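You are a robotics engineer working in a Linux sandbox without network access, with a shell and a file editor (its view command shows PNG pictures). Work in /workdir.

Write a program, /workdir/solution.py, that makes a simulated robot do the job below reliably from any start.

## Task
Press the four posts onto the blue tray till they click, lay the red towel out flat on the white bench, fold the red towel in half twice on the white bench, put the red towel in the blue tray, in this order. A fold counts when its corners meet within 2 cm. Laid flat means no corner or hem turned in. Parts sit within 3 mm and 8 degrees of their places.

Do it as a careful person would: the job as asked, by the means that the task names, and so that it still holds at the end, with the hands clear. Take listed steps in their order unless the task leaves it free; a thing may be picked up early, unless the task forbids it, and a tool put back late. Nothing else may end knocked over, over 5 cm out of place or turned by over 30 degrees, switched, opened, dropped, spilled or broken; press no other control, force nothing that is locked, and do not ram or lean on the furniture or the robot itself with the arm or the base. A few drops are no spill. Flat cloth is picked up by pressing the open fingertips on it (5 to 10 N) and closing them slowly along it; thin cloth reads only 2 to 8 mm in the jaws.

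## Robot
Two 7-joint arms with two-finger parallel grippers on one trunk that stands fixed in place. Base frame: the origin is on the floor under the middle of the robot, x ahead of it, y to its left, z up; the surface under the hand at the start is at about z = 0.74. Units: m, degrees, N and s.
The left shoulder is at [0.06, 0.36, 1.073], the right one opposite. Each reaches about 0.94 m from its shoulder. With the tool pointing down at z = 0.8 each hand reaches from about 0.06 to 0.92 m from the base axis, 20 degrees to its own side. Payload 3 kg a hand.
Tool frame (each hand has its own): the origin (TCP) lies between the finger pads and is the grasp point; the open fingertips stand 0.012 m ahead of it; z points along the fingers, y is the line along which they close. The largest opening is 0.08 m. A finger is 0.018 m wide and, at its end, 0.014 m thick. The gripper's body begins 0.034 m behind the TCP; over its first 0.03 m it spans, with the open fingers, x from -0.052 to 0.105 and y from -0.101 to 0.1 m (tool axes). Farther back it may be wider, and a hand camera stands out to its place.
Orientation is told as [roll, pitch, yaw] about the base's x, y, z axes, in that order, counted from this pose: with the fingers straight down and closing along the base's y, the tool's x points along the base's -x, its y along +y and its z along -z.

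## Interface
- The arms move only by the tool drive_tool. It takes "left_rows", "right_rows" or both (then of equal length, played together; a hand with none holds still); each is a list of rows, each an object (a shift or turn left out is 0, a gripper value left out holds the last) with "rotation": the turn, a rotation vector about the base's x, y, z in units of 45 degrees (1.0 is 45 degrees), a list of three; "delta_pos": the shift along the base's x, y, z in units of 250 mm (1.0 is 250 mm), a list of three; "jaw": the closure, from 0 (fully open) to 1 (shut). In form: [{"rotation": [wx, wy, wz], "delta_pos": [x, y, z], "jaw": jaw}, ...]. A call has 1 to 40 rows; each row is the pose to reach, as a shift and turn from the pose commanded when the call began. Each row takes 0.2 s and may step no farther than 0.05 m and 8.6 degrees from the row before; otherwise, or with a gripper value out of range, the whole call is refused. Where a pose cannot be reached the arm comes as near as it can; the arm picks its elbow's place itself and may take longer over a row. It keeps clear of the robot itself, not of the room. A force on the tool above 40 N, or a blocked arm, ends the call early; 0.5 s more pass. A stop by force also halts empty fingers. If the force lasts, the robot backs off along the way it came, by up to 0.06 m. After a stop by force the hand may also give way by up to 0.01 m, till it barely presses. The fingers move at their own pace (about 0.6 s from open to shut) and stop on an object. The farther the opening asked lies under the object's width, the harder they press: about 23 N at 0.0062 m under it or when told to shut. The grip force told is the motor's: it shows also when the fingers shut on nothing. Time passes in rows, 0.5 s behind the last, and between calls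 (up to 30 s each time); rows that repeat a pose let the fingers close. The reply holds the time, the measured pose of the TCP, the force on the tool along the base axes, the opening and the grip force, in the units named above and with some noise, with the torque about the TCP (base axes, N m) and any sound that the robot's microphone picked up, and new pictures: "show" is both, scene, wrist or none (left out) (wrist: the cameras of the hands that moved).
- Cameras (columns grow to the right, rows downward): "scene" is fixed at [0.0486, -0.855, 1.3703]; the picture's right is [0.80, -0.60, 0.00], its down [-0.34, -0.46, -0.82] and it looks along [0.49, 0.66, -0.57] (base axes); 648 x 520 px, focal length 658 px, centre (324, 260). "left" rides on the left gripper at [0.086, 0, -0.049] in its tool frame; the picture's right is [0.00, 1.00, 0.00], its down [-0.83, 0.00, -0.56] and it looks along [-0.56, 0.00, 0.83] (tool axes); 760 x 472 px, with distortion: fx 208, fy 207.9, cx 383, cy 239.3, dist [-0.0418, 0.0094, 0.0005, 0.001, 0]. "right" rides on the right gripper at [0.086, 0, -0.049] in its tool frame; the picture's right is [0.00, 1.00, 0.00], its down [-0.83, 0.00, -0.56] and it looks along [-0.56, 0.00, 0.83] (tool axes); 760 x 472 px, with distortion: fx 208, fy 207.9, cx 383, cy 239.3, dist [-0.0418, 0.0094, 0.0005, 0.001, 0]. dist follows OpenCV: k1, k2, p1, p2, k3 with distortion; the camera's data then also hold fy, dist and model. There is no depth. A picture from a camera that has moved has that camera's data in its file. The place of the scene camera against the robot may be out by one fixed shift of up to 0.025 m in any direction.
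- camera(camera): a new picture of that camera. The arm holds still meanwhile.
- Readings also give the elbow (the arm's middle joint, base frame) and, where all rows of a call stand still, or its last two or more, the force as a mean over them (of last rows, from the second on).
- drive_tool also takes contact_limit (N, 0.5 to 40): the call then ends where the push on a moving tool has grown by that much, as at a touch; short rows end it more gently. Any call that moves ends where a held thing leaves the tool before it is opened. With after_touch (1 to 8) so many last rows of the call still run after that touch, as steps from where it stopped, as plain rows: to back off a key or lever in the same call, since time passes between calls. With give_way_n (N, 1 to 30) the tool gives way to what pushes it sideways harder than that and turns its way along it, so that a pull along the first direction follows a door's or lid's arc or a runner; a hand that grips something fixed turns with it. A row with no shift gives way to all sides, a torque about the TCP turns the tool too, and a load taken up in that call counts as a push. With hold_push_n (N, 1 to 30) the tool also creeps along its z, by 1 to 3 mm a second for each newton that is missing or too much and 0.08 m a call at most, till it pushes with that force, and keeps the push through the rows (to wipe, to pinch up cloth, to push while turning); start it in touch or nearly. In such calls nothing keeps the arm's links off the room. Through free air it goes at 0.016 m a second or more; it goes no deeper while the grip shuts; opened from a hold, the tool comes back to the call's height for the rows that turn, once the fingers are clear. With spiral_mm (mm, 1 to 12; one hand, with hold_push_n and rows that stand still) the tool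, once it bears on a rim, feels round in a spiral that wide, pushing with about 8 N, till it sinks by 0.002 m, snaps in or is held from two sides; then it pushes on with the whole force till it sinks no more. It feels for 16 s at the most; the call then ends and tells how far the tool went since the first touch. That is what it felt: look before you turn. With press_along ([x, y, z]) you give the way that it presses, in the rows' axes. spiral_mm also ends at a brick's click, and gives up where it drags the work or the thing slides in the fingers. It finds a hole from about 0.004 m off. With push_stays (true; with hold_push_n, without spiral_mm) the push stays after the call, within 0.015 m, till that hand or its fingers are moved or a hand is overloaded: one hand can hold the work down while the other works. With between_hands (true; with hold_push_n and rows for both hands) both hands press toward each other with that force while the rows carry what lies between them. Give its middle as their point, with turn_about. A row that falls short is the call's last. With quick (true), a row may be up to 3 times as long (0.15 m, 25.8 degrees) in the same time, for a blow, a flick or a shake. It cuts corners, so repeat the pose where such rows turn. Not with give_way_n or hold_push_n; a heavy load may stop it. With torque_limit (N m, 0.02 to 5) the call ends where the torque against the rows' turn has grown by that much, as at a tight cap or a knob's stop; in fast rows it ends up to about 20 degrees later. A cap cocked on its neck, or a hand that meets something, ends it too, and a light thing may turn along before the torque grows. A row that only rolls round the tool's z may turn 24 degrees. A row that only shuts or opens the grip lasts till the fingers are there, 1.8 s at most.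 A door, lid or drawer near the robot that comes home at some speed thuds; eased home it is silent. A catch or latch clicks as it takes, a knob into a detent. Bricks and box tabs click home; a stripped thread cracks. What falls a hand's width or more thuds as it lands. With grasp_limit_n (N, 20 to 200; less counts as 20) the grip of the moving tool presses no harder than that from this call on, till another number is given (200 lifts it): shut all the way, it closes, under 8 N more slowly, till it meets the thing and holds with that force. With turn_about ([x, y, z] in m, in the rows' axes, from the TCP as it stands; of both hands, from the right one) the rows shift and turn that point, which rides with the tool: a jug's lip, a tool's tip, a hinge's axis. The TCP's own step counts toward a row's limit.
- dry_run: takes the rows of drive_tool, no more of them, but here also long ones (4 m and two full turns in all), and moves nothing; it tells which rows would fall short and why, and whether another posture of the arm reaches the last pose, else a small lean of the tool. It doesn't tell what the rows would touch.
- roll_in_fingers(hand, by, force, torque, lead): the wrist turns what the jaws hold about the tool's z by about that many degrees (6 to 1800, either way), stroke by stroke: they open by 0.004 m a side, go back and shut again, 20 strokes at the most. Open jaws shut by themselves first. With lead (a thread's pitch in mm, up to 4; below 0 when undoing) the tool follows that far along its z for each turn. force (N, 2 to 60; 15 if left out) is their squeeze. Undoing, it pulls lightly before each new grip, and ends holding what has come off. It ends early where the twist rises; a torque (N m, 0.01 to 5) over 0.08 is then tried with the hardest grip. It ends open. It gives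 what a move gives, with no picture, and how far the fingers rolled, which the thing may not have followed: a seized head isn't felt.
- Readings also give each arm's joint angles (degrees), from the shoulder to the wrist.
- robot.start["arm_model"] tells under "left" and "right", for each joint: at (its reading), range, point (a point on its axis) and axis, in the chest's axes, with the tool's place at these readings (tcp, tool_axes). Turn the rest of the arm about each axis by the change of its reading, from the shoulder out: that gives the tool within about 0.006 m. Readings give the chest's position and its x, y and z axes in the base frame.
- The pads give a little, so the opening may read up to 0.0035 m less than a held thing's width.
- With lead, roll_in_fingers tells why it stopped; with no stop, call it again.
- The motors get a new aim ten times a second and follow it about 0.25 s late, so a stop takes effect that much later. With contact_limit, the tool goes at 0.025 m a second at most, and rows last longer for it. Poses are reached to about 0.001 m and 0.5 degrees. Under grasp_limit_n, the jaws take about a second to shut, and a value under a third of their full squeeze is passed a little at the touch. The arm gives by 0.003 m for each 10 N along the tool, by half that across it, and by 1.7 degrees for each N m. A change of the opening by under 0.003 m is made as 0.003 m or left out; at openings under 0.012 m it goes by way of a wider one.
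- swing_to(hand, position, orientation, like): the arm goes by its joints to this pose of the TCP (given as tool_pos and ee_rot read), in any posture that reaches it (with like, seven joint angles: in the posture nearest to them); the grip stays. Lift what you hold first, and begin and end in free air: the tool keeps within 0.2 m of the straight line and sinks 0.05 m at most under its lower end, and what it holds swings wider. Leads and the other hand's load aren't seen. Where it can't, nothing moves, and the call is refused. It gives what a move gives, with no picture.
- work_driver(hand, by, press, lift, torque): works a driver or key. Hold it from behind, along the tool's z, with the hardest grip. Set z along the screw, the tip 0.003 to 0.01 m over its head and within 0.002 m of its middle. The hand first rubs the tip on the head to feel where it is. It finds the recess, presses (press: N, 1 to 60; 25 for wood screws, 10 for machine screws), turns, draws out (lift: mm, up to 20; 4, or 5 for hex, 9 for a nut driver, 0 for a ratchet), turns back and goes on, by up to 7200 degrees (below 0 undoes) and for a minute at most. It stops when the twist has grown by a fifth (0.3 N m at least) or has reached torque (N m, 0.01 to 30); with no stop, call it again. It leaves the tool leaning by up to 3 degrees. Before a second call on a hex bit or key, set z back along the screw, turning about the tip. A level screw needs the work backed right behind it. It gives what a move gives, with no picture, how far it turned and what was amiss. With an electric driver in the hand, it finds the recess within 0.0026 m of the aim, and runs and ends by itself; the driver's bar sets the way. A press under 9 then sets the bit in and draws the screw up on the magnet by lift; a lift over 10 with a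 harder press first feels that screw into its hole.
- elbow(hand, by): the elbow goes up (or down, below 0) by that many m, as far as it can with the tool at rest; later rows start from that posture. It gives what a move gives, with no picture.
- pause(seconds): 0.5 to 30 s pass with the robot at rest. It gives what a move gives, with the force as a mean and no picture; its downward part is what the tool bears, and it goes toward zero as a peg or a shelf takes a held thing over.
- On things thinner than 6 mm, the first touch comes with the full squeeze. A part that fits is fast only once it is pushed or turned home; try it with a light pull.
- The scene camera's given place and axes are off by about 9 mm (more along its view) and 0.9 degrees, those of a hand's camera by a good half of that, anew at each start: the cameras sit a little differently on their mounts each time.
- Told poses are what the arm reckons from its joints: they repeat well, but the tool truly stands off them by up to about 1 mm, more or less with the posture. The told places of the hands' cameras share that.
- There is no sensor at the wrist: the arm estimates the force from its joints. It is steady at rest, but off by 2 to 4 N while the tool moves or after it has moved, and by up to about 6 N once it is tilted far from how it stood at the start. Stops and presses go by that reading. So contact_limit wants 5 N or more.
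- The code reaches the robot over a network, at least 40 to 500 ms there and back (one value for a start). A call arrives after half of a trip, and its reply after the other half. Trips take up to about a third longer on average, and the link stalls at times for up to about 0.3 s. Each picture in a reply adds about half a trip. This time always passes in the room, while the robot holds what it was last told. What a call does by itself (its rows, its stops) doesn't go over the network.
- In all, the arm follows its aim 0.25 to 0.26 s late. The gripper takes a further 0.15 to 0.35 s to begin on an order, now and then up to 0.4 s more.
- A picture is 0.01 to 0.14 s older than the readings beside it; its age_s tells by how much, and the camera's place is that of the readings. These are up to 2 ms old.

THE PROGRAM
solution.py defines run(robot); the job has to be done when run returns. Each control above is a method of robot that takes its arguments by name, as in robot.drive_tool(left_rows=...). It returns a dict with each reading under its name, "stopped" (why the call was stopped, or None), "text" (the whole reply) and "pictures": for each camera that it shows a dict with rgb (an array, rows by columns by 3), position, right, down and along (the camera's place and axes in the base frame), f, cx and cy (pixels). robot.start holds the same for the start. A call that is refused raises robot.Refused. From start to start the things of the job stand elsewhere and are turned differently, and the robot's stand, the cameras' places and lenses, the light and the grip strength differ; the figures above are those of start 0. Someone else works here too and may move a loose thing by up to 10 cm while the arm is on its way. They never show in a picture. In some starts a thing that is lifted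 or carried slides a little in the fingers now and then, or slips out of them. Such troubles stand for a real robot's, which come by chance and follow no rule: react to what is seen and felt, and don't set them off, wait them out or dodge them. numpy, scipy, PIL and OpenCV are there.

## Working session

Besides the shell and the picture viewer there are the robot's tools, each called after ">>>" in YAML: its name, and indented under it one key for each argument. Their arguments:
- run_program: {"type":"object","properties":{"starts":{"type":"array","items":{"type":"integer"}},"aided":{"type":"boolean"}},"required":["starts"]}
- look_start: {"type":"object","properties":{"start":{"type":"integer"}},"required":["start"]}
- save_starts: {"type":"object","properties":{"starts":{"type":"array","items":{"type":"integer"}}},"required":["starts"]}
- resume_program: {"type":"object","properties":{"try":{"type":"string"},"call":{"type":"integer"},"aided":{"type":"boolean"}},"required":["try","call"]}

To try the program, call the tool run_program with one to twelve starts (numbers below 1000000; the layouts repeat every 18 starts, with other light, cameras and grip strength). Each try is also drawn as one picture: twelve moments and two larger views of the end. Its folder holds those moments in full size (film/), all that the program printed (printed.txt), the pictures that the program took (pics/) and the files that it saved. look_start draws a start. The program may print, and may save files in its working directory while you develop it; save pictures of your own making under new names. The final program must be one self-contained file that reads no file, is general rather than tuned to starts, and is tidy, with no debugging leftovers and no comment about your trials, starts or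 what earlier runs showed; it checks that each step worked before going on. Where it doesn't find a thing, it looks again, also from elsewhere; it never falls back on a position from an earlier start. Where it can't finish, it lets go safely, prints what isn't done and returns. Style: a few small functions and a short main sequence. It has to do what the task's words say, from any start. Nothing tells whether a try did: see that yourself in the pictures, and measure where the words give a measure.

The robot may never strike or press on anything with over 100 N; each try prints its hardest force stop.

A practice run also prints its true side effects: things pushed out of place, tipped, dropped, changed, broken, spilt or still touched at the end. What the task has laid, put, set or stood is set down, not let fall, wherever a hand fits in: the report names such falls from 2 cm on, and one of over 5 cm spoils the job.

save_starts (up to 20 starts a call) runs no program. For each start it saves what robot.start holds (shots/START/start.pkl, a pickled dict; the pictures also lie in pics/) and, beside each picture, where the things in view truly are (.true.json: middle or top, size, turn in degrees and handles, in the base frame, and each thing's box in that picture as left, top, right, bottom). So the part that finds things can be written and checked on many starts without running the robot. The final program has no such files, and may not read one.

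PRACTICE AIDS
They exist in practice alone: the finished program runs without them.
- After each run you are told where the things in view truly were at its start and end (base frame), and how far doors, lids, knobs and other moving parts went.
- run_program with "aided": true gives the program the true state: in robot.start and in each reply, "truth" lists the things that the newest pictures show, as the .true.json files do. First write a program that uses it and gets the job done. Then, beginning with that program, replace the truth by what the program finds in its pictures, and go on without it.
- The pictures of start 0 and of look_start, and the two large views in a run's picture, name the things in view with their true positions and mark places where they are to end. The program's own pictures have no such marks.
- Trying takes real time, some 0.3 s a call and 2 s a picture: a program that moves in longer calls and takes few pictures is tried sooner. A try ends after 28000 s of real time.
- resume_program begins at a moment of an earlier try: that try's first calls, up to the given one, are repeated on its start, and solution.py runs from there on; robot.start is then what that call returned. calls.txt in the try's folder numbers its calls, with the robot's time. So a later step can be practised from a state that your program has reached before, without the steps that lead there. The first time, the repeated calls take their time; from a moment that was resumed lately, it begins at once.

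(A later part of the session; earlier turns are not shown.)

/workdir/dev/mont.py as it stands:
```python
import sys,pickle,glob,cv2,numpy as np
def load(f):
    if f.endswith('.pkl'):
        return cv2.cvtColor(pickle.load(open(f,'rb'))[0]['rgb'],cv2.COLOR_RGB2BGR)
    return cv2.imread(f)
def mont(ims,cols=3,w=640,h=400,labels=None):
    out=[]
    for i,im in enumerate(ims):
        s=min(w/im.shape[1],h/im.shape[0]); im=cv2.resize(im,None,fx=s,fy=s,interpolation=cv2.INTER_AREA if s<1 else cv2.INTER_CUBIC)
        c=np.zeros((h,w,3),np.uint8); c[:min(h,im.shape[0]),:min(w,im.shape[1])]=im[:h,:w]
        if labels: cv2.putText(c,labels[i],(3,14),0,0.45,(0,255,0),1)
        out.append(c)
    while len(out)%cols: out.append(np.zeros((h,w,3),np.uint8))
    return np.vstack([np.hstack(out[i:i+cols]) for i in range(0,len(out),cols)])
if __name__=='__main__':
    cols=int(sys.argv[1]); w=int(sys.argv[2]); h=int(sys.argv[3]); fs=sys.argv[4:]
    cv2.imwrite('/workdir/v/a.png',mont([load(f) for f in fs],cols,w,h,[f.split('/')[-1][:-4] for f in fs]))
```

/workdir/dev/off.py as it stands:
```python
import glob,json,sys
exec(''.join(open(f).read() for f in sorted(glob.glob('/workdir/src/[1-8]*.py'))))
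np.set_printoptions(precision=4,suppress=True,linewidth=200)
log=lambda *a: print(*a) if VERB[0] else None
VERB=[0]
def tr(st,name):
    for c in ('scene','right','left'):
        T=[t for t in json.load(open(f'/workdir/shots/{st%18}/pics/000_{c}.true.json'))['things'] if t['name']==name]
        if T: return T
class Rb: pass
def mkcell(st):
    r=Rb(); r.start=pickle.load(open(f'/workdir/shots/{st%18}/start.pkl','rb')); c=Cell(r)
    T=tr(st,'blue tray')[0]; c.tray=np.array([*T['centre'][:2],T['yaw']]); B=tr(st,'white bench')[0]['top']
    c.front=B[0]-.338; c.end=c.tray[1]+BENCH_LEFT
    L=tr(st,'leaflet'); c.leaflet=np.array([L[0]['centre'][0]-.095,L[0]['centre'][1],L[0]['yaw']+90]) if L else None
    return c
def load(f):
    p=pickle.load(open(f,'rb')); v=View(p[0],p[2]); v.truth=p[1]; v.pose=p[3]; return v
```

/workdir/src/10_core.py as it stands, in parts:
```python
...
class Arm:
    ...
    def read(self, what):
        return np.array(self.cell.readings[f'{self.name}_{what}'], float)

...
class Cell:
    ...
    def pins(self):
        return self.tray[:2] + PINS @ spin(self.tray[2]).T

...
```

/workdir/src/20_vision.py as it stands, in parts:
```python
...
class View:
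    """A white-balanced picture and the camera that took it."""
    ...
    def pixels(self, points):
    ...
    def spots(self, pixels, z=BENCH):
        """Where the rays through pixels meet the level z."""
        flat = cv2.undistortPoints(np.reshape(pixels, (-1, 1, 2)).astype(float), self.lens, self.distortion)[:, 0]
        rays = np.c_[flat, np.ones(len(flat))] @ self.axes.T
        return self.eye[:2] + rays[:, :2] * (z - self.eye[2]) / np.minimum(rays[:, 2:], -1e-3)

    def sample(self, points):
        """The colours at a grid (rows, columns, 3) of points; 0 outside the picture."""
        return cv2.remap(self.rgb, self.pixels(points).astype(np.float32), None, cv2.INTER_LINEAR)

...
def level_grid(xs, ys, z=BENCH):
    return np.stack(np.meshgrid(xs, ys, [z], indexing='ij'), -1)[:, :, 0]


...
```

```bash
cd /workdir; cut -c1-260 runs/009_start9/log.txt; echo; tail -22 runs/009_start27/log.txt | cut -c1-220; tail -15 runs/009_start45/log.txt | cut -c1-220
```

```text
   0 cwd /workdir/runs/009_start9 variant 0
   0 TOWEL  [[0.5, 0.012, 0.741], [0.553, 0.105, 0.741], [0.609, 0.097, 0.798], [0.517, 0.259, 0.741]] 0.22 0.822
   0 plan right 15 14 14 14 0.0976 q [-9.0, -20.0, -7.0, 140.0, -6.0, 74.0, -12.0]
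   2   t 1.3 right [0.42, -0.4764, 1.0495, 0.2, 15.1] F [0.3, 2.1, 0.0] w 0.0801 0.0 q [-9.0, -19.0, -7.0, 140.0, -6.0, 74.0, -13.0]
   2 plan left 15 13 13 13 0.1751 q [7.0, 44.0, 17.0, 77.0, -3.0, 84.0, 23.0]
   5   t 3.0 left [0.663, 0.123, 0.9076, -0.2, 24.9] F [1.5, 0.3, 1.8] w 0.0801 0.1 q [7.0, 44.0, 17.0, 77.0, -3.0, 84.0, 22.0]
   7 kept 1 left
   7 plan left 15 14 14 14 0.3293 q [-1.0, -22.0, 10.0, 142.0, 6.0, 74.0, 5.0]
  11   t 5.8 left [0.4201, 0.2939, 1.0497, 0.0, 15.1] F [2.0, -0.1, 1.1] w 0.0801 0.0 q [-1.0, -22.0, 9.0, 142.0, 6.0, 74.0, 5.0]
  11 plan right 30 21 21 21 0.223 q [30.0, 25.0, 11.0, 117.0, -7.0, 39.0, -6.0]
  14   t 8.1 right [0.5141, 0.0296, 0.8696, 51.2, 0.1] F [1.3, 0.6, -0.4] w 0.0801 0.2 q [30.0, 25.0, 11.0, 117.0, -8.0, 39.0, -6.0]
  14 plan left 30 17 7 7 1.2883 q [-44.0, 18.0, 55.0, 140.0, -28.0, 33.0, -28.0]
  17   t 10.2 left [0.5272, 0.2393, 0.8699, -61.9, 0.2] F [1.1, -1.1, -0.3] w 0.0801 0.0 q [-43.0, 18.0, 55.0, 140.0, -27.0, 33.0, -28.0]
  23   t 11.8 left [0.5267, 0.2398, 0.7621, 297.6, -0.2] F [2.4, -0.1, 1.3] w 0.0399 0.0 q [-26.0, 34.0, 33.0, 135.0, -49.0, 23.0, -13.0]
  23   t 11.8 right [0.5135, 0.0288, 0.7623, 51.2, 0.0] F [-0.5, -0.4, 1.0] w 0.0399 0.1 q [32.0, 38.0, 8.0, 114.0, -11.0, 28.0, -3.0]
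  77   t 21.5 left [0.5279, 0.24, 0.7544, 297.9, -0.2] F [2.7, 0.1, 7.8] w 0.0018 30.8 q [-24.0, 34.0, 31.0, 134.0, -50.0, 23.0, -12.0]
  77   t 21.5 right [0.514, 0.0304, 0.7564, 51.5, -0.1] F [-1.0, 1.9, 6.9] w 0.0069 9.0 q [32.0, 39.0, 8.0, 114.0, -11.0, 28.0, -3.0]
  86   t 22.5 right [0.5141, 0.0304, 0.7564, 51.5, -0.1] F [-1.1, 2.1, 6.9] w 0.0069 8.7 q [32.0, 39.0, 8.0, 114.0, -11.0, 28.0, -3.0]
  91   t 23.4 right [0.5141, 0.0304, 0.7564, 51.5, -0.1] F [-1.0, 1.9, 6.9] w 0.0069 9.2 q [32.0, 39.0, 8.0, 114.0, -11.0, 28.0, -3.0]
 117   t 27.8 left [0.7155, 0.4887, 1.1177, 314.7, -0.3] F [0.7, -9.8, 0.6] w 0.0018 30.7 q [-49.0, 28.0, 49.0, 83.0, -21.0, 79.0, -44.0]
 117   t 27.8 right [0.7023, 0.0504, 1.1146, 45.4, 0.2] F [1.1, 12.3, -1.6] w 0.0024 31.1 q [30.0, 54.0, 8.0, 28.0, -7.0, 98.0, -11.0]
 119 kept 2 scene
 119 TOWEL hung [[0.67, 0.025, 1.111], [0.696, 0.061, 0.871], [0.716, 0.417, 0.767], [0.699, 0.506, 1.101]] 0.11 1.128
 136   t 32.3 left [0.3699, 0.493, 0.7587, 314.8, 0.1] F [2.7, -11.9, 1.3] w 0.0018 31.0 q [-53.0, 20.0, 16.0, 158.0, -61.0, 6.0, -22.0]
 136   t 32.3 right [0.3752, 0.0496, 0.7643, 45.4, -0.6] F [1.5, 12.8, 3.4] w 0.0027 31.1 q [45.0, 30.0, 6.0, 132.0, -10.0, 18.0, 15.0]
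 137 kept 3 scene
 137 TOWEL laid [[0.331, 0.034, 0.76], [0.564, 0.057, 0.743], [0.699, 0.447, 0.741], [0.353, 0.51, 0.743]] 0.69 0.777
 149   t 36.5 left [0.3707, 0.4889, 0.7564, 314.3, -0.1] F [2.2, 0.8, -0.2] w 0.0303 0.0 q [-54.0, 20.0, 17.0, 158.0, -60.0, 6.0, -24.0]
 149   t 36.5 right [0.377, 0.0565, 0.7667, 45.7, -0.9] F [-0.7, 1.6, -0.9] w 0.0294 0.0 q [46.0, 30.0, 6.0, 131.0, -10.0, 19.0, 15.0]
 154   t 38.4 left [0.3688, 0.4973, 0.8793, 315.2, 0.2] F [1.5, 0.0, -1.1] w 0.0303 0.0 q [-68.0, -18.0, 53.0, 166.0, 31.0, 28.0, -90.0]
 154   t 38.4 right [0.3729, 0.043, 0.8809, 44.7, -0.1] F [-0.2, 1.9, -1.2] w 0.0294 0.1 q [41.0, 12.0, 11.0, 136.0, -4.0, 33.0, 10.0]
 154 plan right 15 14 14 14 0.2492 q [-9.0, -20.0, -7.0, 140.0, -6.0, 74.0, -12.0]
 156   t 40.6 right [0.4198, -0.4765, 1.0501, 0.1, 14.9] F [0.7, 1.9, -1.0] w 0.0294 0.0 q [-8.0, -20.0, -7.0, 140.0, -6.0, 74.0, -12.0]
 156 plan left 45 42 42 1 1.613 q [-43.0, 29.0, 62.0, 96.0, -16.0, 94.0, 23.0]
 159   t 44.0 left [0.5989, 0.2699, 1.0571, 360.3, 25.1] F [1.1, -0.8, 1.3] w 0.0303 0.1 q [-43.0, 29.0, 62.0, 96.0, -17.0, 95.0, 24.0]
 161 kept 4 left
 161 TOWEL flat [[0.33, 0.036, 0.761], [0.564, 0.057, 0.743], [0.701, 0.449, 0.741], [0.352, 0.508, 0.741]] 0.73 0.783
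 161 plan left 45 39 39 36 0.2437 q [6.0, 30.0, 17.0, 100.0, 1.0, 74.0, 22.0]
 163   t 46.4 left [0.589, 0.1303, 0.908, -0.1, 25.1] F [1.8, -0.2, 1.9] w 0.0303 0.0 q [6.0, 30.0, 17.0, 100.0, 1.0, 74.0, 22.0]
 164 kept 5 left
 164 TOWEL flat [[0.33, 0.036, 0.761], [0.564, 0.057, 0.743], [0.701, 0.449, 0.741], [0.352, 0.508, 0.741]] 0.73 0.783
 164 plan left 15 14 14 14 0.2618 q [-1.0, -22.0, 10.0, 142.0, 6.0, 74.0, 5.0]
 167   t 48.8 left [0.4194, 0.2937, 1.0501, -0.2, 15.1] F [1.3, -0.4, 1.0] w 0.0303 0.0 q [-2.0, -22.0, 11.0, 142.0, 6.0, 75.0, 5.0]
 167 plan right 30 22 19 19 0.3774 q [22.0, 35.0, 21.0, 103.0, -16.0, 46.0, -84.0]
 169   t 51.4 right [0.5531, 0.0709, 0.8698, 135.2, 0.1] F [0.4, 1.1, 0.6] w 0.0294 0.1 q [22.0, 35.0, 21.0, 103.0, -17.0, 46.0, -83.0]
 169 plan left 30 24 23 23 0.2496 q [-10.0, 28.0, 3.0, 111.0, -2.0, 41.0, 40.0]
 171   t 53.6 left [0.6805, 0.4365, 0.8696, 45.0, 0.1] F [2.2, -0.4, 0.2] w 0.0303 0.0 q [-9.0, 28.0, 2.0, 110.0, -1.0, 41.0, 39.0]
 173   t 55.1 left [0.6797, 0.4369, 0.7624, 44.9, 0.1] F [2.0, -0.1, 0.2] w 0.0402 0.1 q [-8.0, 41.0, 1.0, 108.0, -2.0, 31.0, 39.0]
 173   t 55.1 right [0.5531, 0.0706, 0.7615, 135.0, 0.0] F [0.4, 0.0, 0.3] w 0.0396 0.1 q [24.0, 47.0, 18.0, 100.0, -22.0, 36.0, -80.0]
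 194   t 61.5 left [0.6801, 0.4367, 0.7539, 45.0, -0.3] F [1.1, -2.1, 7.4] w 0.0024 30.8 q [-8.0, 42.0, 1.0, 108.0, -2.0, 30.0, 39.0]
 194   t 61.5 right [0.5543, 0.0717, 0.7554, 134.9, -0.1] F [1.0, 2.2, 7.7] w 0.0 18.8 q [25.0, 48.0, 17.0, 100.0, -22.0, 35.0, -80.0]
 212   t 66.7 left [0.3659, 0.489, 0.7619, 45.1, 0.0] F [1.4, 0.8, 0.3] w 0.0024 30.9 q [-21.0, 16.0, -0.0, 165.0, 5.0, -0.0, 18.0]
 212   t 66.7 right [0.3451, 0.0515, 0.7606, 134.8, 0.1] F [0.1, 0.0, 0.5] w 0.0 18.8 q [33.0, 31.0, 18.0, 133.0, -28.0, 20.0, -59.0]
 214 kept 6 scene
 214 TOWEL folded, held [[0.363, 0.024, 0.752], [0.577, 0.089, 0.742], [0.383, 0.505, 0.754], [0.366, 0.513, 0.741]] 0.46 0.78
 234   t 73.5 left [0.3658, 0.4893, 0.7616, 45.1, 0.1] F [1.8, 1.2, 0.0] w 0.0306 0.1 q [-21.0, 16.0, -0.0, 165.0, 5.0, -0.0, 18.0]
 234   t 73.5 right [0.3457, 0.052, 0.7601, 134.8, 0.1] F [-0.6, 0.2, -0.1] w 0.03 0.0 q [33.0, 31.0, 18.0, 133.0, -28.0, 20.0, -59.0]
 239   t 75.4 left [0.3657, 0.4897, 0.8819, 45.1, 0.3] F [1.9, -0.4, -0.5] w 0.0306 0.0 q [-20.0, -14.0, -4.0, 168.0, -2.0, 26.0, 23.0]
 239   t 75.4 right [0.3453, 0.0516, 0.8798, 134.9, 0.0] F [0.1, 1.5, -0.4] w 0.03 0.1 q [23.0, 13.0, 32.0, 137.0, -12.0, 33.0, -71.0]
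 239 plan right 15 14 14 14 0.2723 q [-24.0, -20.0, 8.0, 140.0, -2.0, 73.0, -16.0]
 242   t 78.3 right [0.4199, -0.4753, 1.05, 0.2, 15.0] F [0.4, 0.8, -0.4] w 0.03 0.0 q [-24.0, -20.0, 8.0, 140.0, -2.0, 74.0, -17.0]
 242 plan left 45 41 41 0 inf q [31.0, 6.0, -21.0, 121.0, 6.0, 78.0, 6.0]
 242 plan left 45 41 41 41 0.0 q [17.0, 6.0, -8.0, 122.0, 5.0, 77.0, 7.0]
 242 plan left 15 14 14 0 inf q [18.0, -22.0, -8.0, 142.0, -0.0, 74.0, 11.0]
 244   t 79.5 left [0.3656, 0.4889, 1.0005, 45.1, 14.6] F [1.4, 0.7, 0.6] w 0.0306 0.2 q [-18.0, -25.0, -7.0, 153.0, 3.0, 65.0, 19.0]
 244 plan left 15 14 14 10 0.0871 q [-1.0, -22.0, 10.0, 142.0, 6.0, 74.0, 5.0]
 244 plan left 15 14 14 14 0.0011 q [-1.0, -22.0, 10.0, 142.0, 6.0, 74.0, 5.0]
 246   t 81.0 left [0.4199, 0.2934, 1.0499, 0.1, 15.1] F [1.9, 0.2, 0.8] w 0.0306 0.1 q [-1.0, -22.0, 10.0, 142.0, 6.0, 74.0, 6.0]
 246 plan left 45 41 41 41 0.1374 q [7.0, 6.0, 2.0, 122.0, 4.0, 77.0, 8.0]
 247   t 82.5 left [0.5143, 0.2701, 0.9873, -0.1, 25.0] F [0.9, 0.6, 2.7] w 0.0306 0.0 q [7.0, 6.0, 3.0, 122.0, 4.0, 77.0, 8.0]
 249 kept 7 left
 249 TOWEL fold 1 [[0.368, 0.024, 0.75], [0.578, 0.091, 0.742], [0.379, 0.51, 0.755], [0.367, 0.512, 0.741]] 0.46 0.784
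 249 plan left 30 22 15 15 1.5299 q [-3.0, 0.0, -15.0, 155.0, 0.0, 25.0, -19.0]
 251   t 84.7 left [0.4478, 0.4907, 0.8703, 0.1, -0.1] F [1.0, 0.7, 0.2] w 0.0306 0.1 q [-8.0, 0.0, -11.0, 155.0, 0.0, 25.0, -19.0]
 254   t 86.2 left [0.4486, 0.4911, 0.7615, 0.2, 0.1] F [1.7, 0.2, 1.3] w 0.0405 0.0 q [-10.0, 21.0, -6.0, 151.0, 16.0, 8.0, -30.0]
 265   t 91.0 left [0.4487, 0.491, 0.755, 0.0, -0.2] F [2.3, 0.7, 6.6] w 0.0 21.1 q [-10.0, 23.0, -5.0, 151.0, 16.0, 7.0, -31.0]
 268   t 92.1 left [0.4495, 0.4822, 0.7959, 0.0, 0.4] F [1.2, -0.5, -0.3] w 0.0 20.6 q [-4.0, 14.0, -11.0, 153.0, 11.0, 14.0, -26.0]
 268       ['stopped in row 3 (left hand): the held thing left the tool; the commanded pose is now the measured one']
 269 kept 8 scene
 269 TOWEL folded, held [[0.369, 0.025, 0.75], [0.583, 0.099, 0.742], [0.385, 0.521, 0.753], [0.366, 0.525, 0.741]] 0.48 0.781
 271   t 94.5 left [0.4493, 0.4822, 0.7959, 0.0, 0.5] F [1.1, -0.7, 0.0] w 0.03 0.0 q [-4.0, 14.0, -11.0, 153.0, 11.0, 14.0, -26.0]
 272   t 96.3 left [0.4495, 0.4825, 0.9159, 0.0, 0.4] F [1.5, -0.1, -1.0] w 0.03 0.1 q [-2.0, -8.0, -16.0, 154.0, -4.0, 34.0, -14.0]
 272 plan left 45 38 38 38 0.1833 q [7.0, 15.0, 15.0, 118.0, 6.0, 71.0, 20.0]
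 274   t 99.1 left [0.5111, 0.1508, 0.9375, 0.0, 25.0] F [0.8, 0.0, 0.8] w 0.03 0.0 q [8.0, 15.0, 15.0, 118.0, 6.0, 71.0, 19.0]
 276 kept 9 left
 276 TOWEL fold 2 [[0.369, 0.025, 0.75], [0.583, 0.099, 0.742], [0.385, 0.521, 0.753], [0.366, 0.525, 0.741]] 0.48 0.781

   0 TOWEL  [[0.5, 0.012, 0.741], [0.553, 0.105, 0.741], [0.609, 0.097, 0.798], [0.517, 0.259, 0.741]] 0.22 0.822
   0 plan right 15 14 14 14 0.1243 q [-16.0, -19.0, -0.0, 140.0, -4.0, 74.0, -14.0]
   3   t 1.6 right [0.4195, -0.4763, 1.0501, 0.0, 14.5] F [0.2, 0.8, 1.4] w 0.0801 0.0 q [-15.0, -20.0, -1.0, 141.0, -4.0, 73.0, -14.0]
   3 plan left 15 13 13 13 0.2903 q [16.0, 43.0, 4.0, 77.0, 6.0, 84.0, 18.0]
   7   t 4.2 left [0.6624, 0.1231, 0.907, -0.1, 25.0] F [-0.5, 0.9, -1.2] w 0.0801 0.1 q [16.0, 43.0, 4.0, 77.0, 5.0, 84.0, 18.0]
   8 kept 1 left
   8 plan left 15 14 14 14 0.3262 q [-1.0, -22.0, 10.0, 142.0, 6.0, 74.0, 5.0]
  12   t 7.4 left [0.4201, 0.2939, 1.0499, -0.3, 14.9] F [0.9, -0.1, -1.8] w 0.0801 0.1 q [1.0, -22.0, 8.0, 142.0, 5.0, 74.0, 5.0]
  12 plan right 30 22 22 22 0.4093 q [30.0, 25.0, 10.0, 117.0, -7.0, 39.0, -96.0]
  16   t 10.3 right [0.5137, 0.0297, 0.8695, 141.5, 0.2] F [0.1, 2.6, 2.1] w 0.0801 0.1 q [29.0, 25.0, 12.0, 117.0, -8.0, 39.0, -95.0]
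  16 plan left 30 24 0 0 inf q [16.0, 10.0, -2.0, 141.0, 1.0, 29.0, -138.0]
  16 Traceback (most recent call last):
  File "solution.py", line 852, in run
    try: experiment(robot)
         ~~~~~~~~~~^^^^^^^
  File "solution.py", line 821, in experiment
    g = pinch(cell, {a: (*(c[k, :2] - .022 * heading(out[a])), out[a] + rel * a.side, 0) for a, k in ((R, 0), (L, 3))})
  File "solution.py", line 800, in pinch
    ways[arm] = way[1:]
                ~~~^^^^
TypeError: 'NoneType' object is not subscriptable

  10   t 6.8 left [0.4195, 0.2943, 1.0506, 0.0, 14.8] F [-1.4, -1.6, -2.3] w 0.0799 0.1 q [-1.0, -22.0, 10.0, 142.0, 6.0, 74.0, 5.0]
  10 plan right 30 24 24 24 0.2457 q [37.0, 25.0, 4.0, 117.0, -3.0, 39.0, 36.0]
  13   t 9.3 right [0.5132, 0.0299, 0.87, 6.2, 0.1] F [2.2, 0.2, 0.0] w 0.0799 0.0 q [36.0, 25.0, 5.0, 117.0, -3.0, 39.0, 37.0]
  13 plan left 30 22 0 0 inf q [10.0, 10.0, 5.0, 141.0, -2.0, 29.0, -182.0]
  13 Traceback (most recent call last):
  File "solution.py", line 852, in run
    try: experiment(robot)
         ~~~~~~~~~~^^^^^^^
  File "solution.py", line 821, in experiment
    g = pinch(cell, {a: (*(c[k, :2] - .022 * heading(out[a])), out[a] + rel * a.side, 0) for a, k in ((R, 0), (L, 3))})
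  File "solution.py", line 800, in pinch
    ways[arm] = way[1:]
                ~~~^^^^
TypeError: 'NoneType' object is not subscriptable
```

View /workdir/runs/009_start9/film.png

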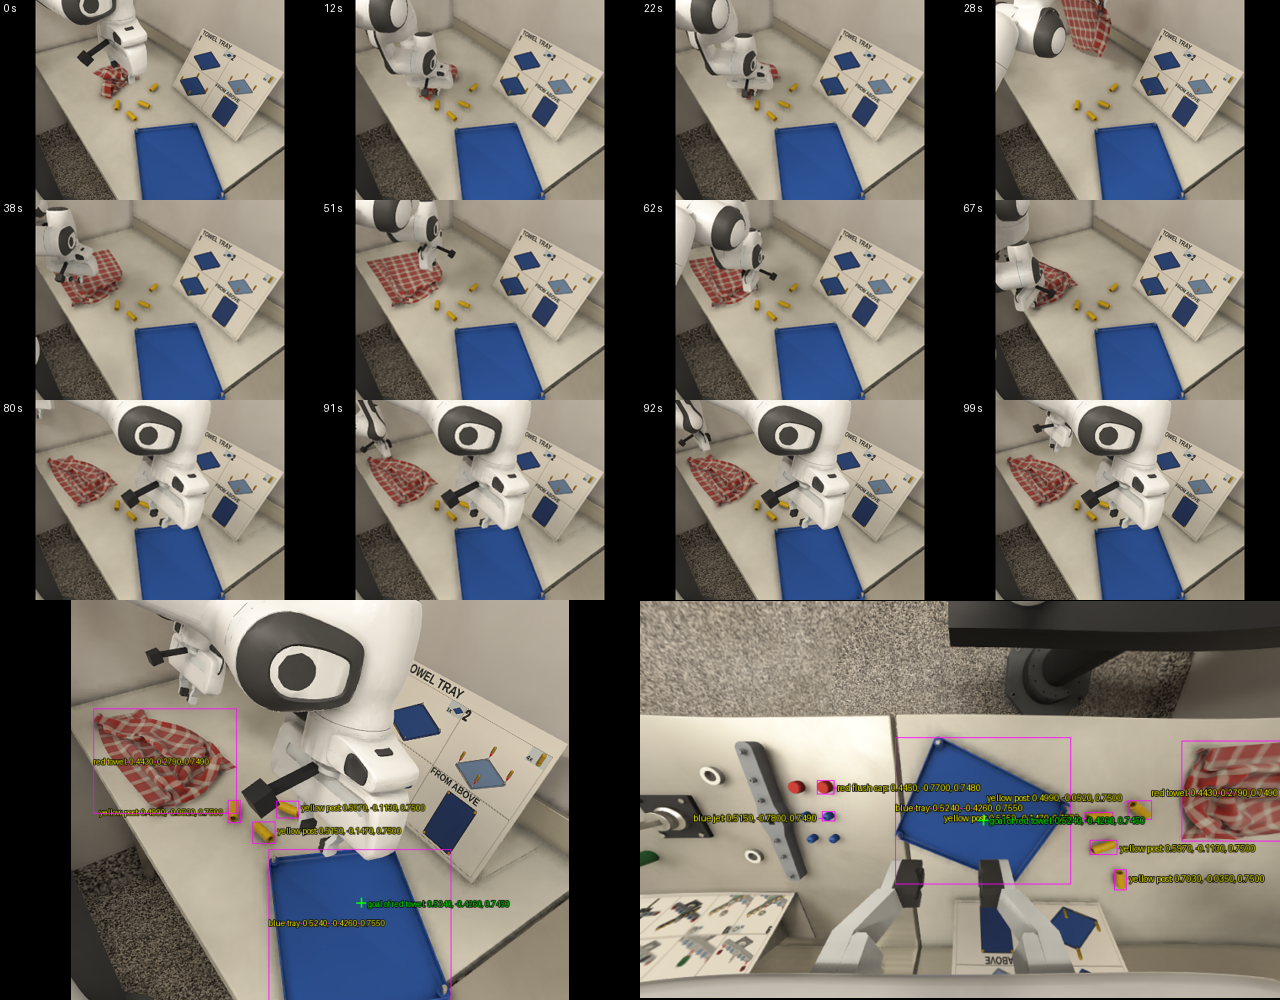

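```bash
cd /workdir && python3 dev/mont.py 2 760 472 runs/009_start9/p001* runs/009_start9/p004* runs/009_start9/p005* runs/009_start9/p007* runs/009_start9/p002* runs/009_start9/p003*
```

```text
(no output)
```

View /workdir/v/a.png

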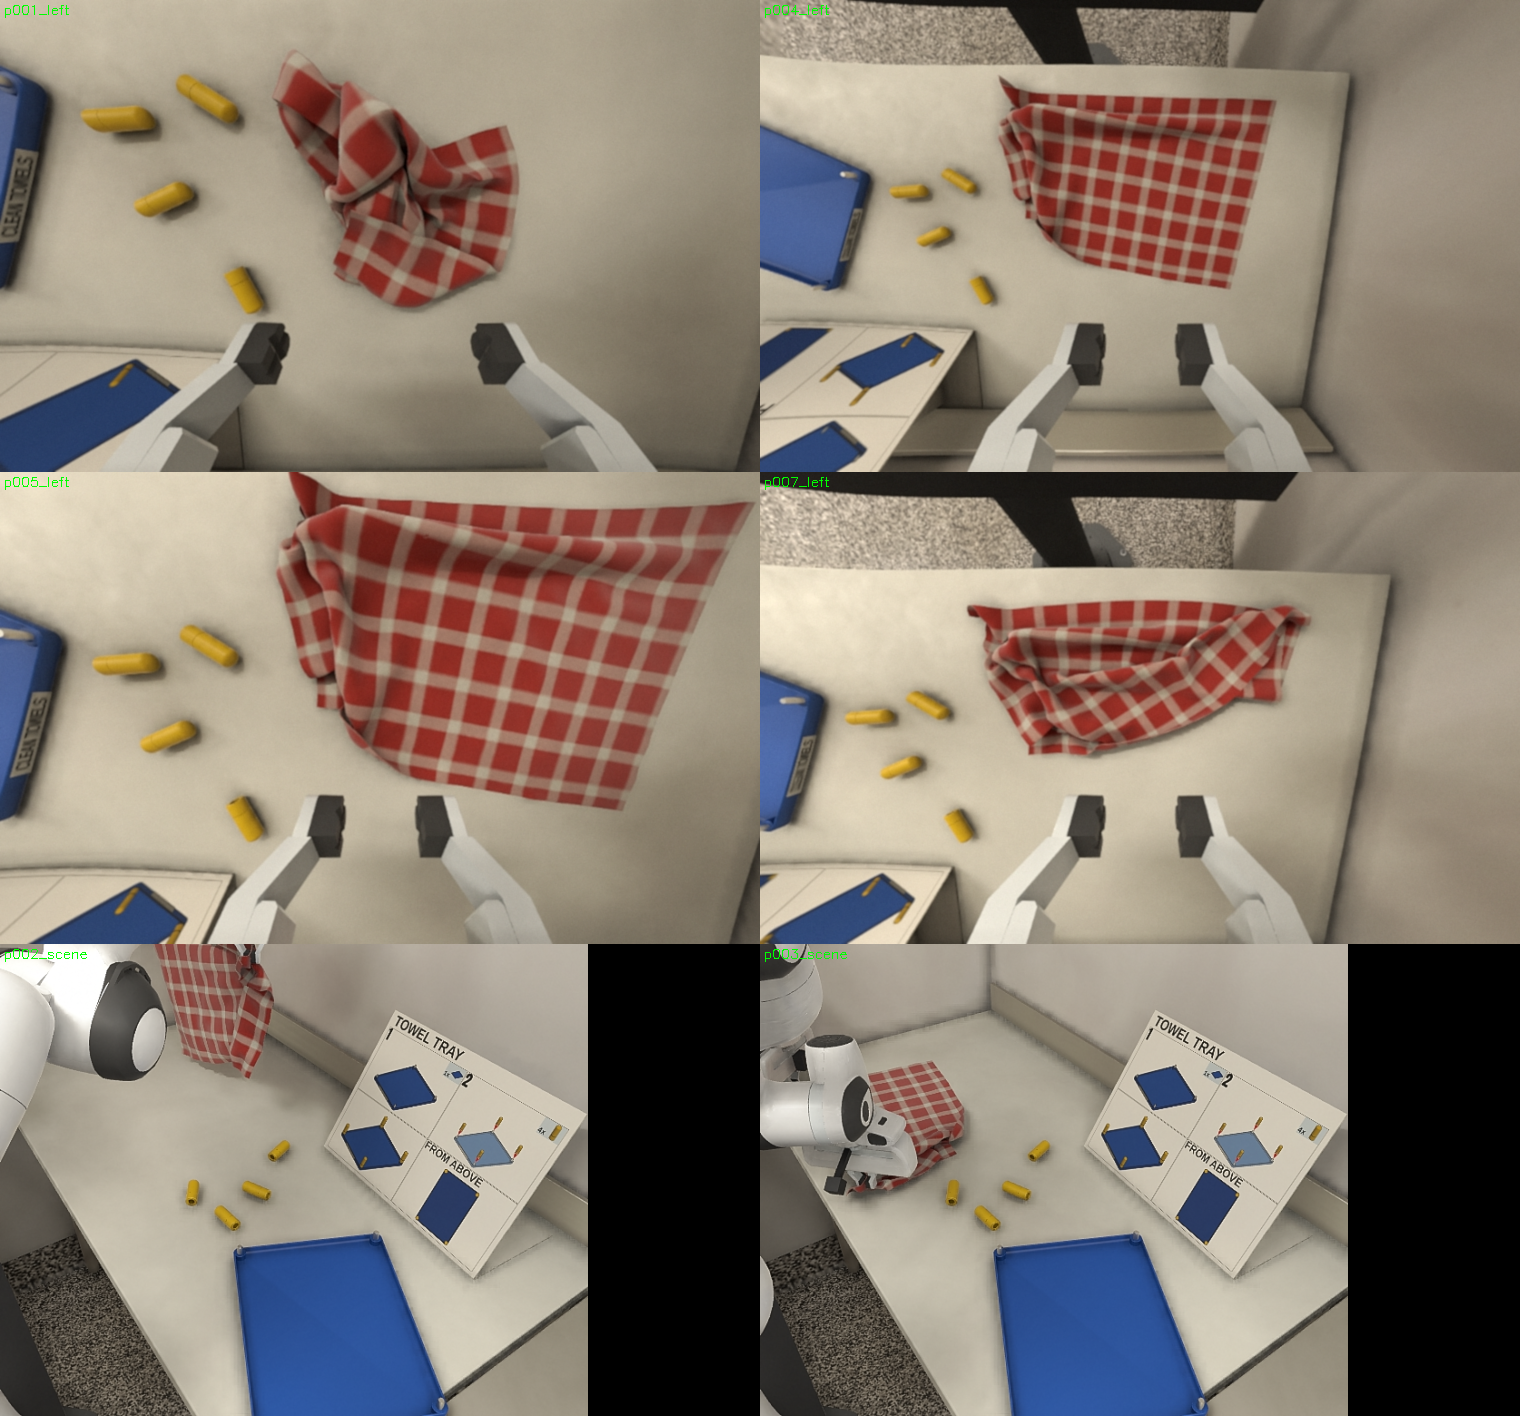

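```bash
cd /workdir && cat > /tmp/a.py <<'E'
exec(open('/workdir/dev/off.py').read())
for st in range(18):
    c=mkcell(st); T=tr(st,'red towel')[0]
    ext=c.pins()[:,1].max()+.015
    print(st,'front %.3f'%c.front,'tray',c.tray.round(2),'ext %.2f'%ext,'wall %.2f'%(tr(st,'white bench')[0]['top'][1]+.615),'leaf',None if c.leaflet is None else c.leaflet.round(2),'heap',np.round(T['centre'][:2],2),(np.array(T['own_corners'])-[*T['centre'][:2],.74]).round(2).tolist(),T['lies_open'])
E
python3 /tmp/a.py
```

```text
0 front 0.255 tray [  0.51  -0.42 -81.  ] ext -0.27 wall 0.64 leaf [ 0.72 -0.32  2.  ] heap [0.51 0.04] [[-0.13, -0.06, 0.0], [-0.06, -0.02, 0.0], [0.02, -0.04, 0.04], [0.03, 0.12, 0.0]] 0.22
1 front 0.355 tray [ 0.63 -0.23 88.  ] ext -0.09 wall 0.79 leaf [ 0.82 -0.18  1.  ] heap [0.62 0.29] [[-0.08, -0.11, 0.0], [-0.02, -0.08, 0.0], [0.14, -0.02, 0.0], [-0.03, 0.16, 0.0]] 0.24
2 front 0.255 tray [ 0.48  0.02 91.  ] ext 0.16 wall 1.08 leaf [ 0.71  0.18 -7.  ] heap [0.57 0.51] [[-0.12, -0.08, 0.0], [-0.04, -0.02, 0.0], [0.02, 0.01, 0.04], [-0.03, 0.17, 0.0]] 0.25
3 front 0.255 tray [  0.48  -0.28 102.  ] ext -0.12 wall 0.79 leaf [ 0.69 -0.18  1.  ] heap [0.59 0.22] [[-0.13, -0.04, 0.0], [-0.06, -0.01, 0.0], [-0.01, -0.03, 0.06], [0.05, 0.16, 0.0]] 0.24
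4 front 0.305 tray [  0.6   -0.19 177.  ] ext -0.02 wall 0.83 leaf [ 0.78 -0.11 -1.  ] heap [0.6  0.28] [[-0.12, -0.08, 0.0], [-0.03, -0.02, 0.0], [0.01, -0.02, 0.05], [-0.0, 0.16, 0.0]] 0.24
5 front 0.255 tray [ 0.45 -0.27 75.  ] ext -0.10 wall 0.79 leaf [ 0.72 -0.2   1.  ] heap [0.46 0.18] [[-0.1, -0.07, 0.0], [-0.07, -0.0, 0.0], [0.02, -0.02, 0.05], [0.01, 0.1, 0.0]] 0.2
6 front 0.305 tray [  0.55  -0.25 153.  ] ext -0.05 wall 0.83 leaf [ 0.77 -0.13 -3.  ] heap [0.55 0.25] [[-0.12, -0.06, 0.02], [-0.05, -0.01, 0.0], [0.02, -0.01, 0.07], [-0.01, 0.12, 0.0]] 0.2
7 front 0.455 tray [  0.71  -0.24 -88.  ] ext -0.11 wall 0.79 leaf None heap [0.76 0.22] [[-0.15, -0.06, 0.0], [-0.04, -0.02, 0.0], [0.02, -0.02, 0.05], [0.04, 0.17, 0.0]] 0.25
8 front 0.355 tray [  0.63  -0.27 -87.  ] ext -0.13 wall 0.79 leaf [ 0.82 -0.17 -1.  ] heap [0.64 0.2 ] [[-0.07, -0.11, 0.0], [-0.05, -0.01, 0.0], [0.0, 0.01, 0.07], [-0.07, 0.11, 0.0]] 0.2
9 front 0.305 tray [  0.52  -0.43 154.  ] ext -0.22 wall 0.64 leaf None heap [0.59 0.12] [[-0.09, -0.11, 0.0], [-0.04, -0.02, 0.0], [0.02, -0.03, 0.06], [-0.07, 0.14, 0.0]] 0.22
10 front 0.405 tray [   0.64   -0.32 -120.  ] ext -0.13 wall 0.73 leaf None heap [0.66 0.2 ] [[-0.1, -0.09, 0.0], [-0.03, -0.03, 0.0], [0.06, -0.06, 0.01], [-0.02, 0.15, 0.0]] 0.2
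11 front 0.405 tray [   0.68   -0.3  -178.  ] ext -0.13 wall 0.79 leaf None heap [0.72 0.25] [[-0.11, -0.08, 0.0], [-0.03, -0.01, 0.0], [0.02, -0.01, 0.04], [-0.02, 0.12, 0.0]] 0.22
12 front 0.355 tray [ 0.6  -0.22 99.  ] ext -0.07 wall 0.79 leaf [ 0.8  -0.17  1.  ] heap [0.59 0.23] [[-0.09, -0.1, 0.0], [-0.03, -0.04, 0.0], [-0.0, -0.01, 0.05], [-0.05, 0.08, 0.0]] 0.2
13 front 0.255 tray [   0.5    -0.34 -114.  ] ext -0.16 wall 0.73 leaf [ 0.72 -0.19  2.  ] heap [0.48 0.18] [[-0.08, -0.1, 0.01], [-0.03, -0.05, 0.0], [0.02, 0.03, 0.06], [-0.03, 0.12, 0.0]] 0.21
14 front 0.405 tray [ 0.64 -0.31 -2.  ] ext -0.13 wall 0.73 leaf [ 0.8  -0.17  1.  ] heap [0.69 0.2 ] [[-0.12, -0.1, 0.0], [-0.03, -0.06, 0.0], [0.02, -0.01, 0.05], [-0.02, 0.15, 0.0]] 0.23
15 front 0.405 tray [  0.61  -0.36 126.  ] ext -0.16 wall 0.73 leaf [ 0.86 -0.18  4.  ] heap [0.68 0.17] [[-0.14, -0.02, 0.0], [-0.06, -0.02, 0.0], [0.0, -0.04, 0.06], [0.02, 0.17, 0.0]] 0.23
16 front 0.355 tray [   0.58   -0.36 -158.  ] ext -0.16 wall 0.79 leaf [ 0.83 -0.13 -2.  ] heap [0.68 0.25] [[-0.11, -0.07, 0.0], [-0.06, -0.04, 0.0], [0.01, -0.02, 0.06], [0.01, 0.15, 0.0]] 0.23
17 front 0.305 tray [  0.52  -0.33 -99.  ] ext -0.18 wall 0.73 leaf [ 0.78 -0.24  1.  ] heap [0.62 0.2 ] [[-0.11, -0.1, 0.0], [-0.04, -0.04, 0.0], [0.02, 0.03, 0.04], [-0.03, 0.16, 0.0]] 0.24
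```

```bash
cd /workdir && cat > /tmp/a.py <<'E'
exec(open('/workdir/dev/off.py').read())
import sys; sys.path.insert(0,'/workdir/dev'); from mont import mont
ims=[]
for st in range(18):
    c=mkcell(st); T=tr(st,'red towel')[0]; m=np.array(T['centre'])
    v=View(c.robot.start['pictures']['left'])
    s=np.arange(-.18,.18,.0012)
    im=v.sample(level_grid(m[0]-s,m[1]-s,.75))
    im=np.ascontiguousarray(np.clip(im*200/np.percentile(im,80),0,255).astype(np.uint8)[...,::-1])
    for k,p in enumerate(T['own_corners']):
        q=v.spots(v.pixels(p),.75)[0]; u=((m[:2]-q+.18)/.0012)[::-1].astype(int)
        cv2.circle(im,tuple(u),4,(0,255,0),1); cv2.putText(im,str(k),tuple(u+4),0,.5,(255,0,0),1)
    ims.append(im)
cv2.imwrite('/workdir/v/a.png',mont(ims,6,300,300,[str(i) for i in range(18)]))
E
python3 /tmp/a.py
```

```text
(no output)
```

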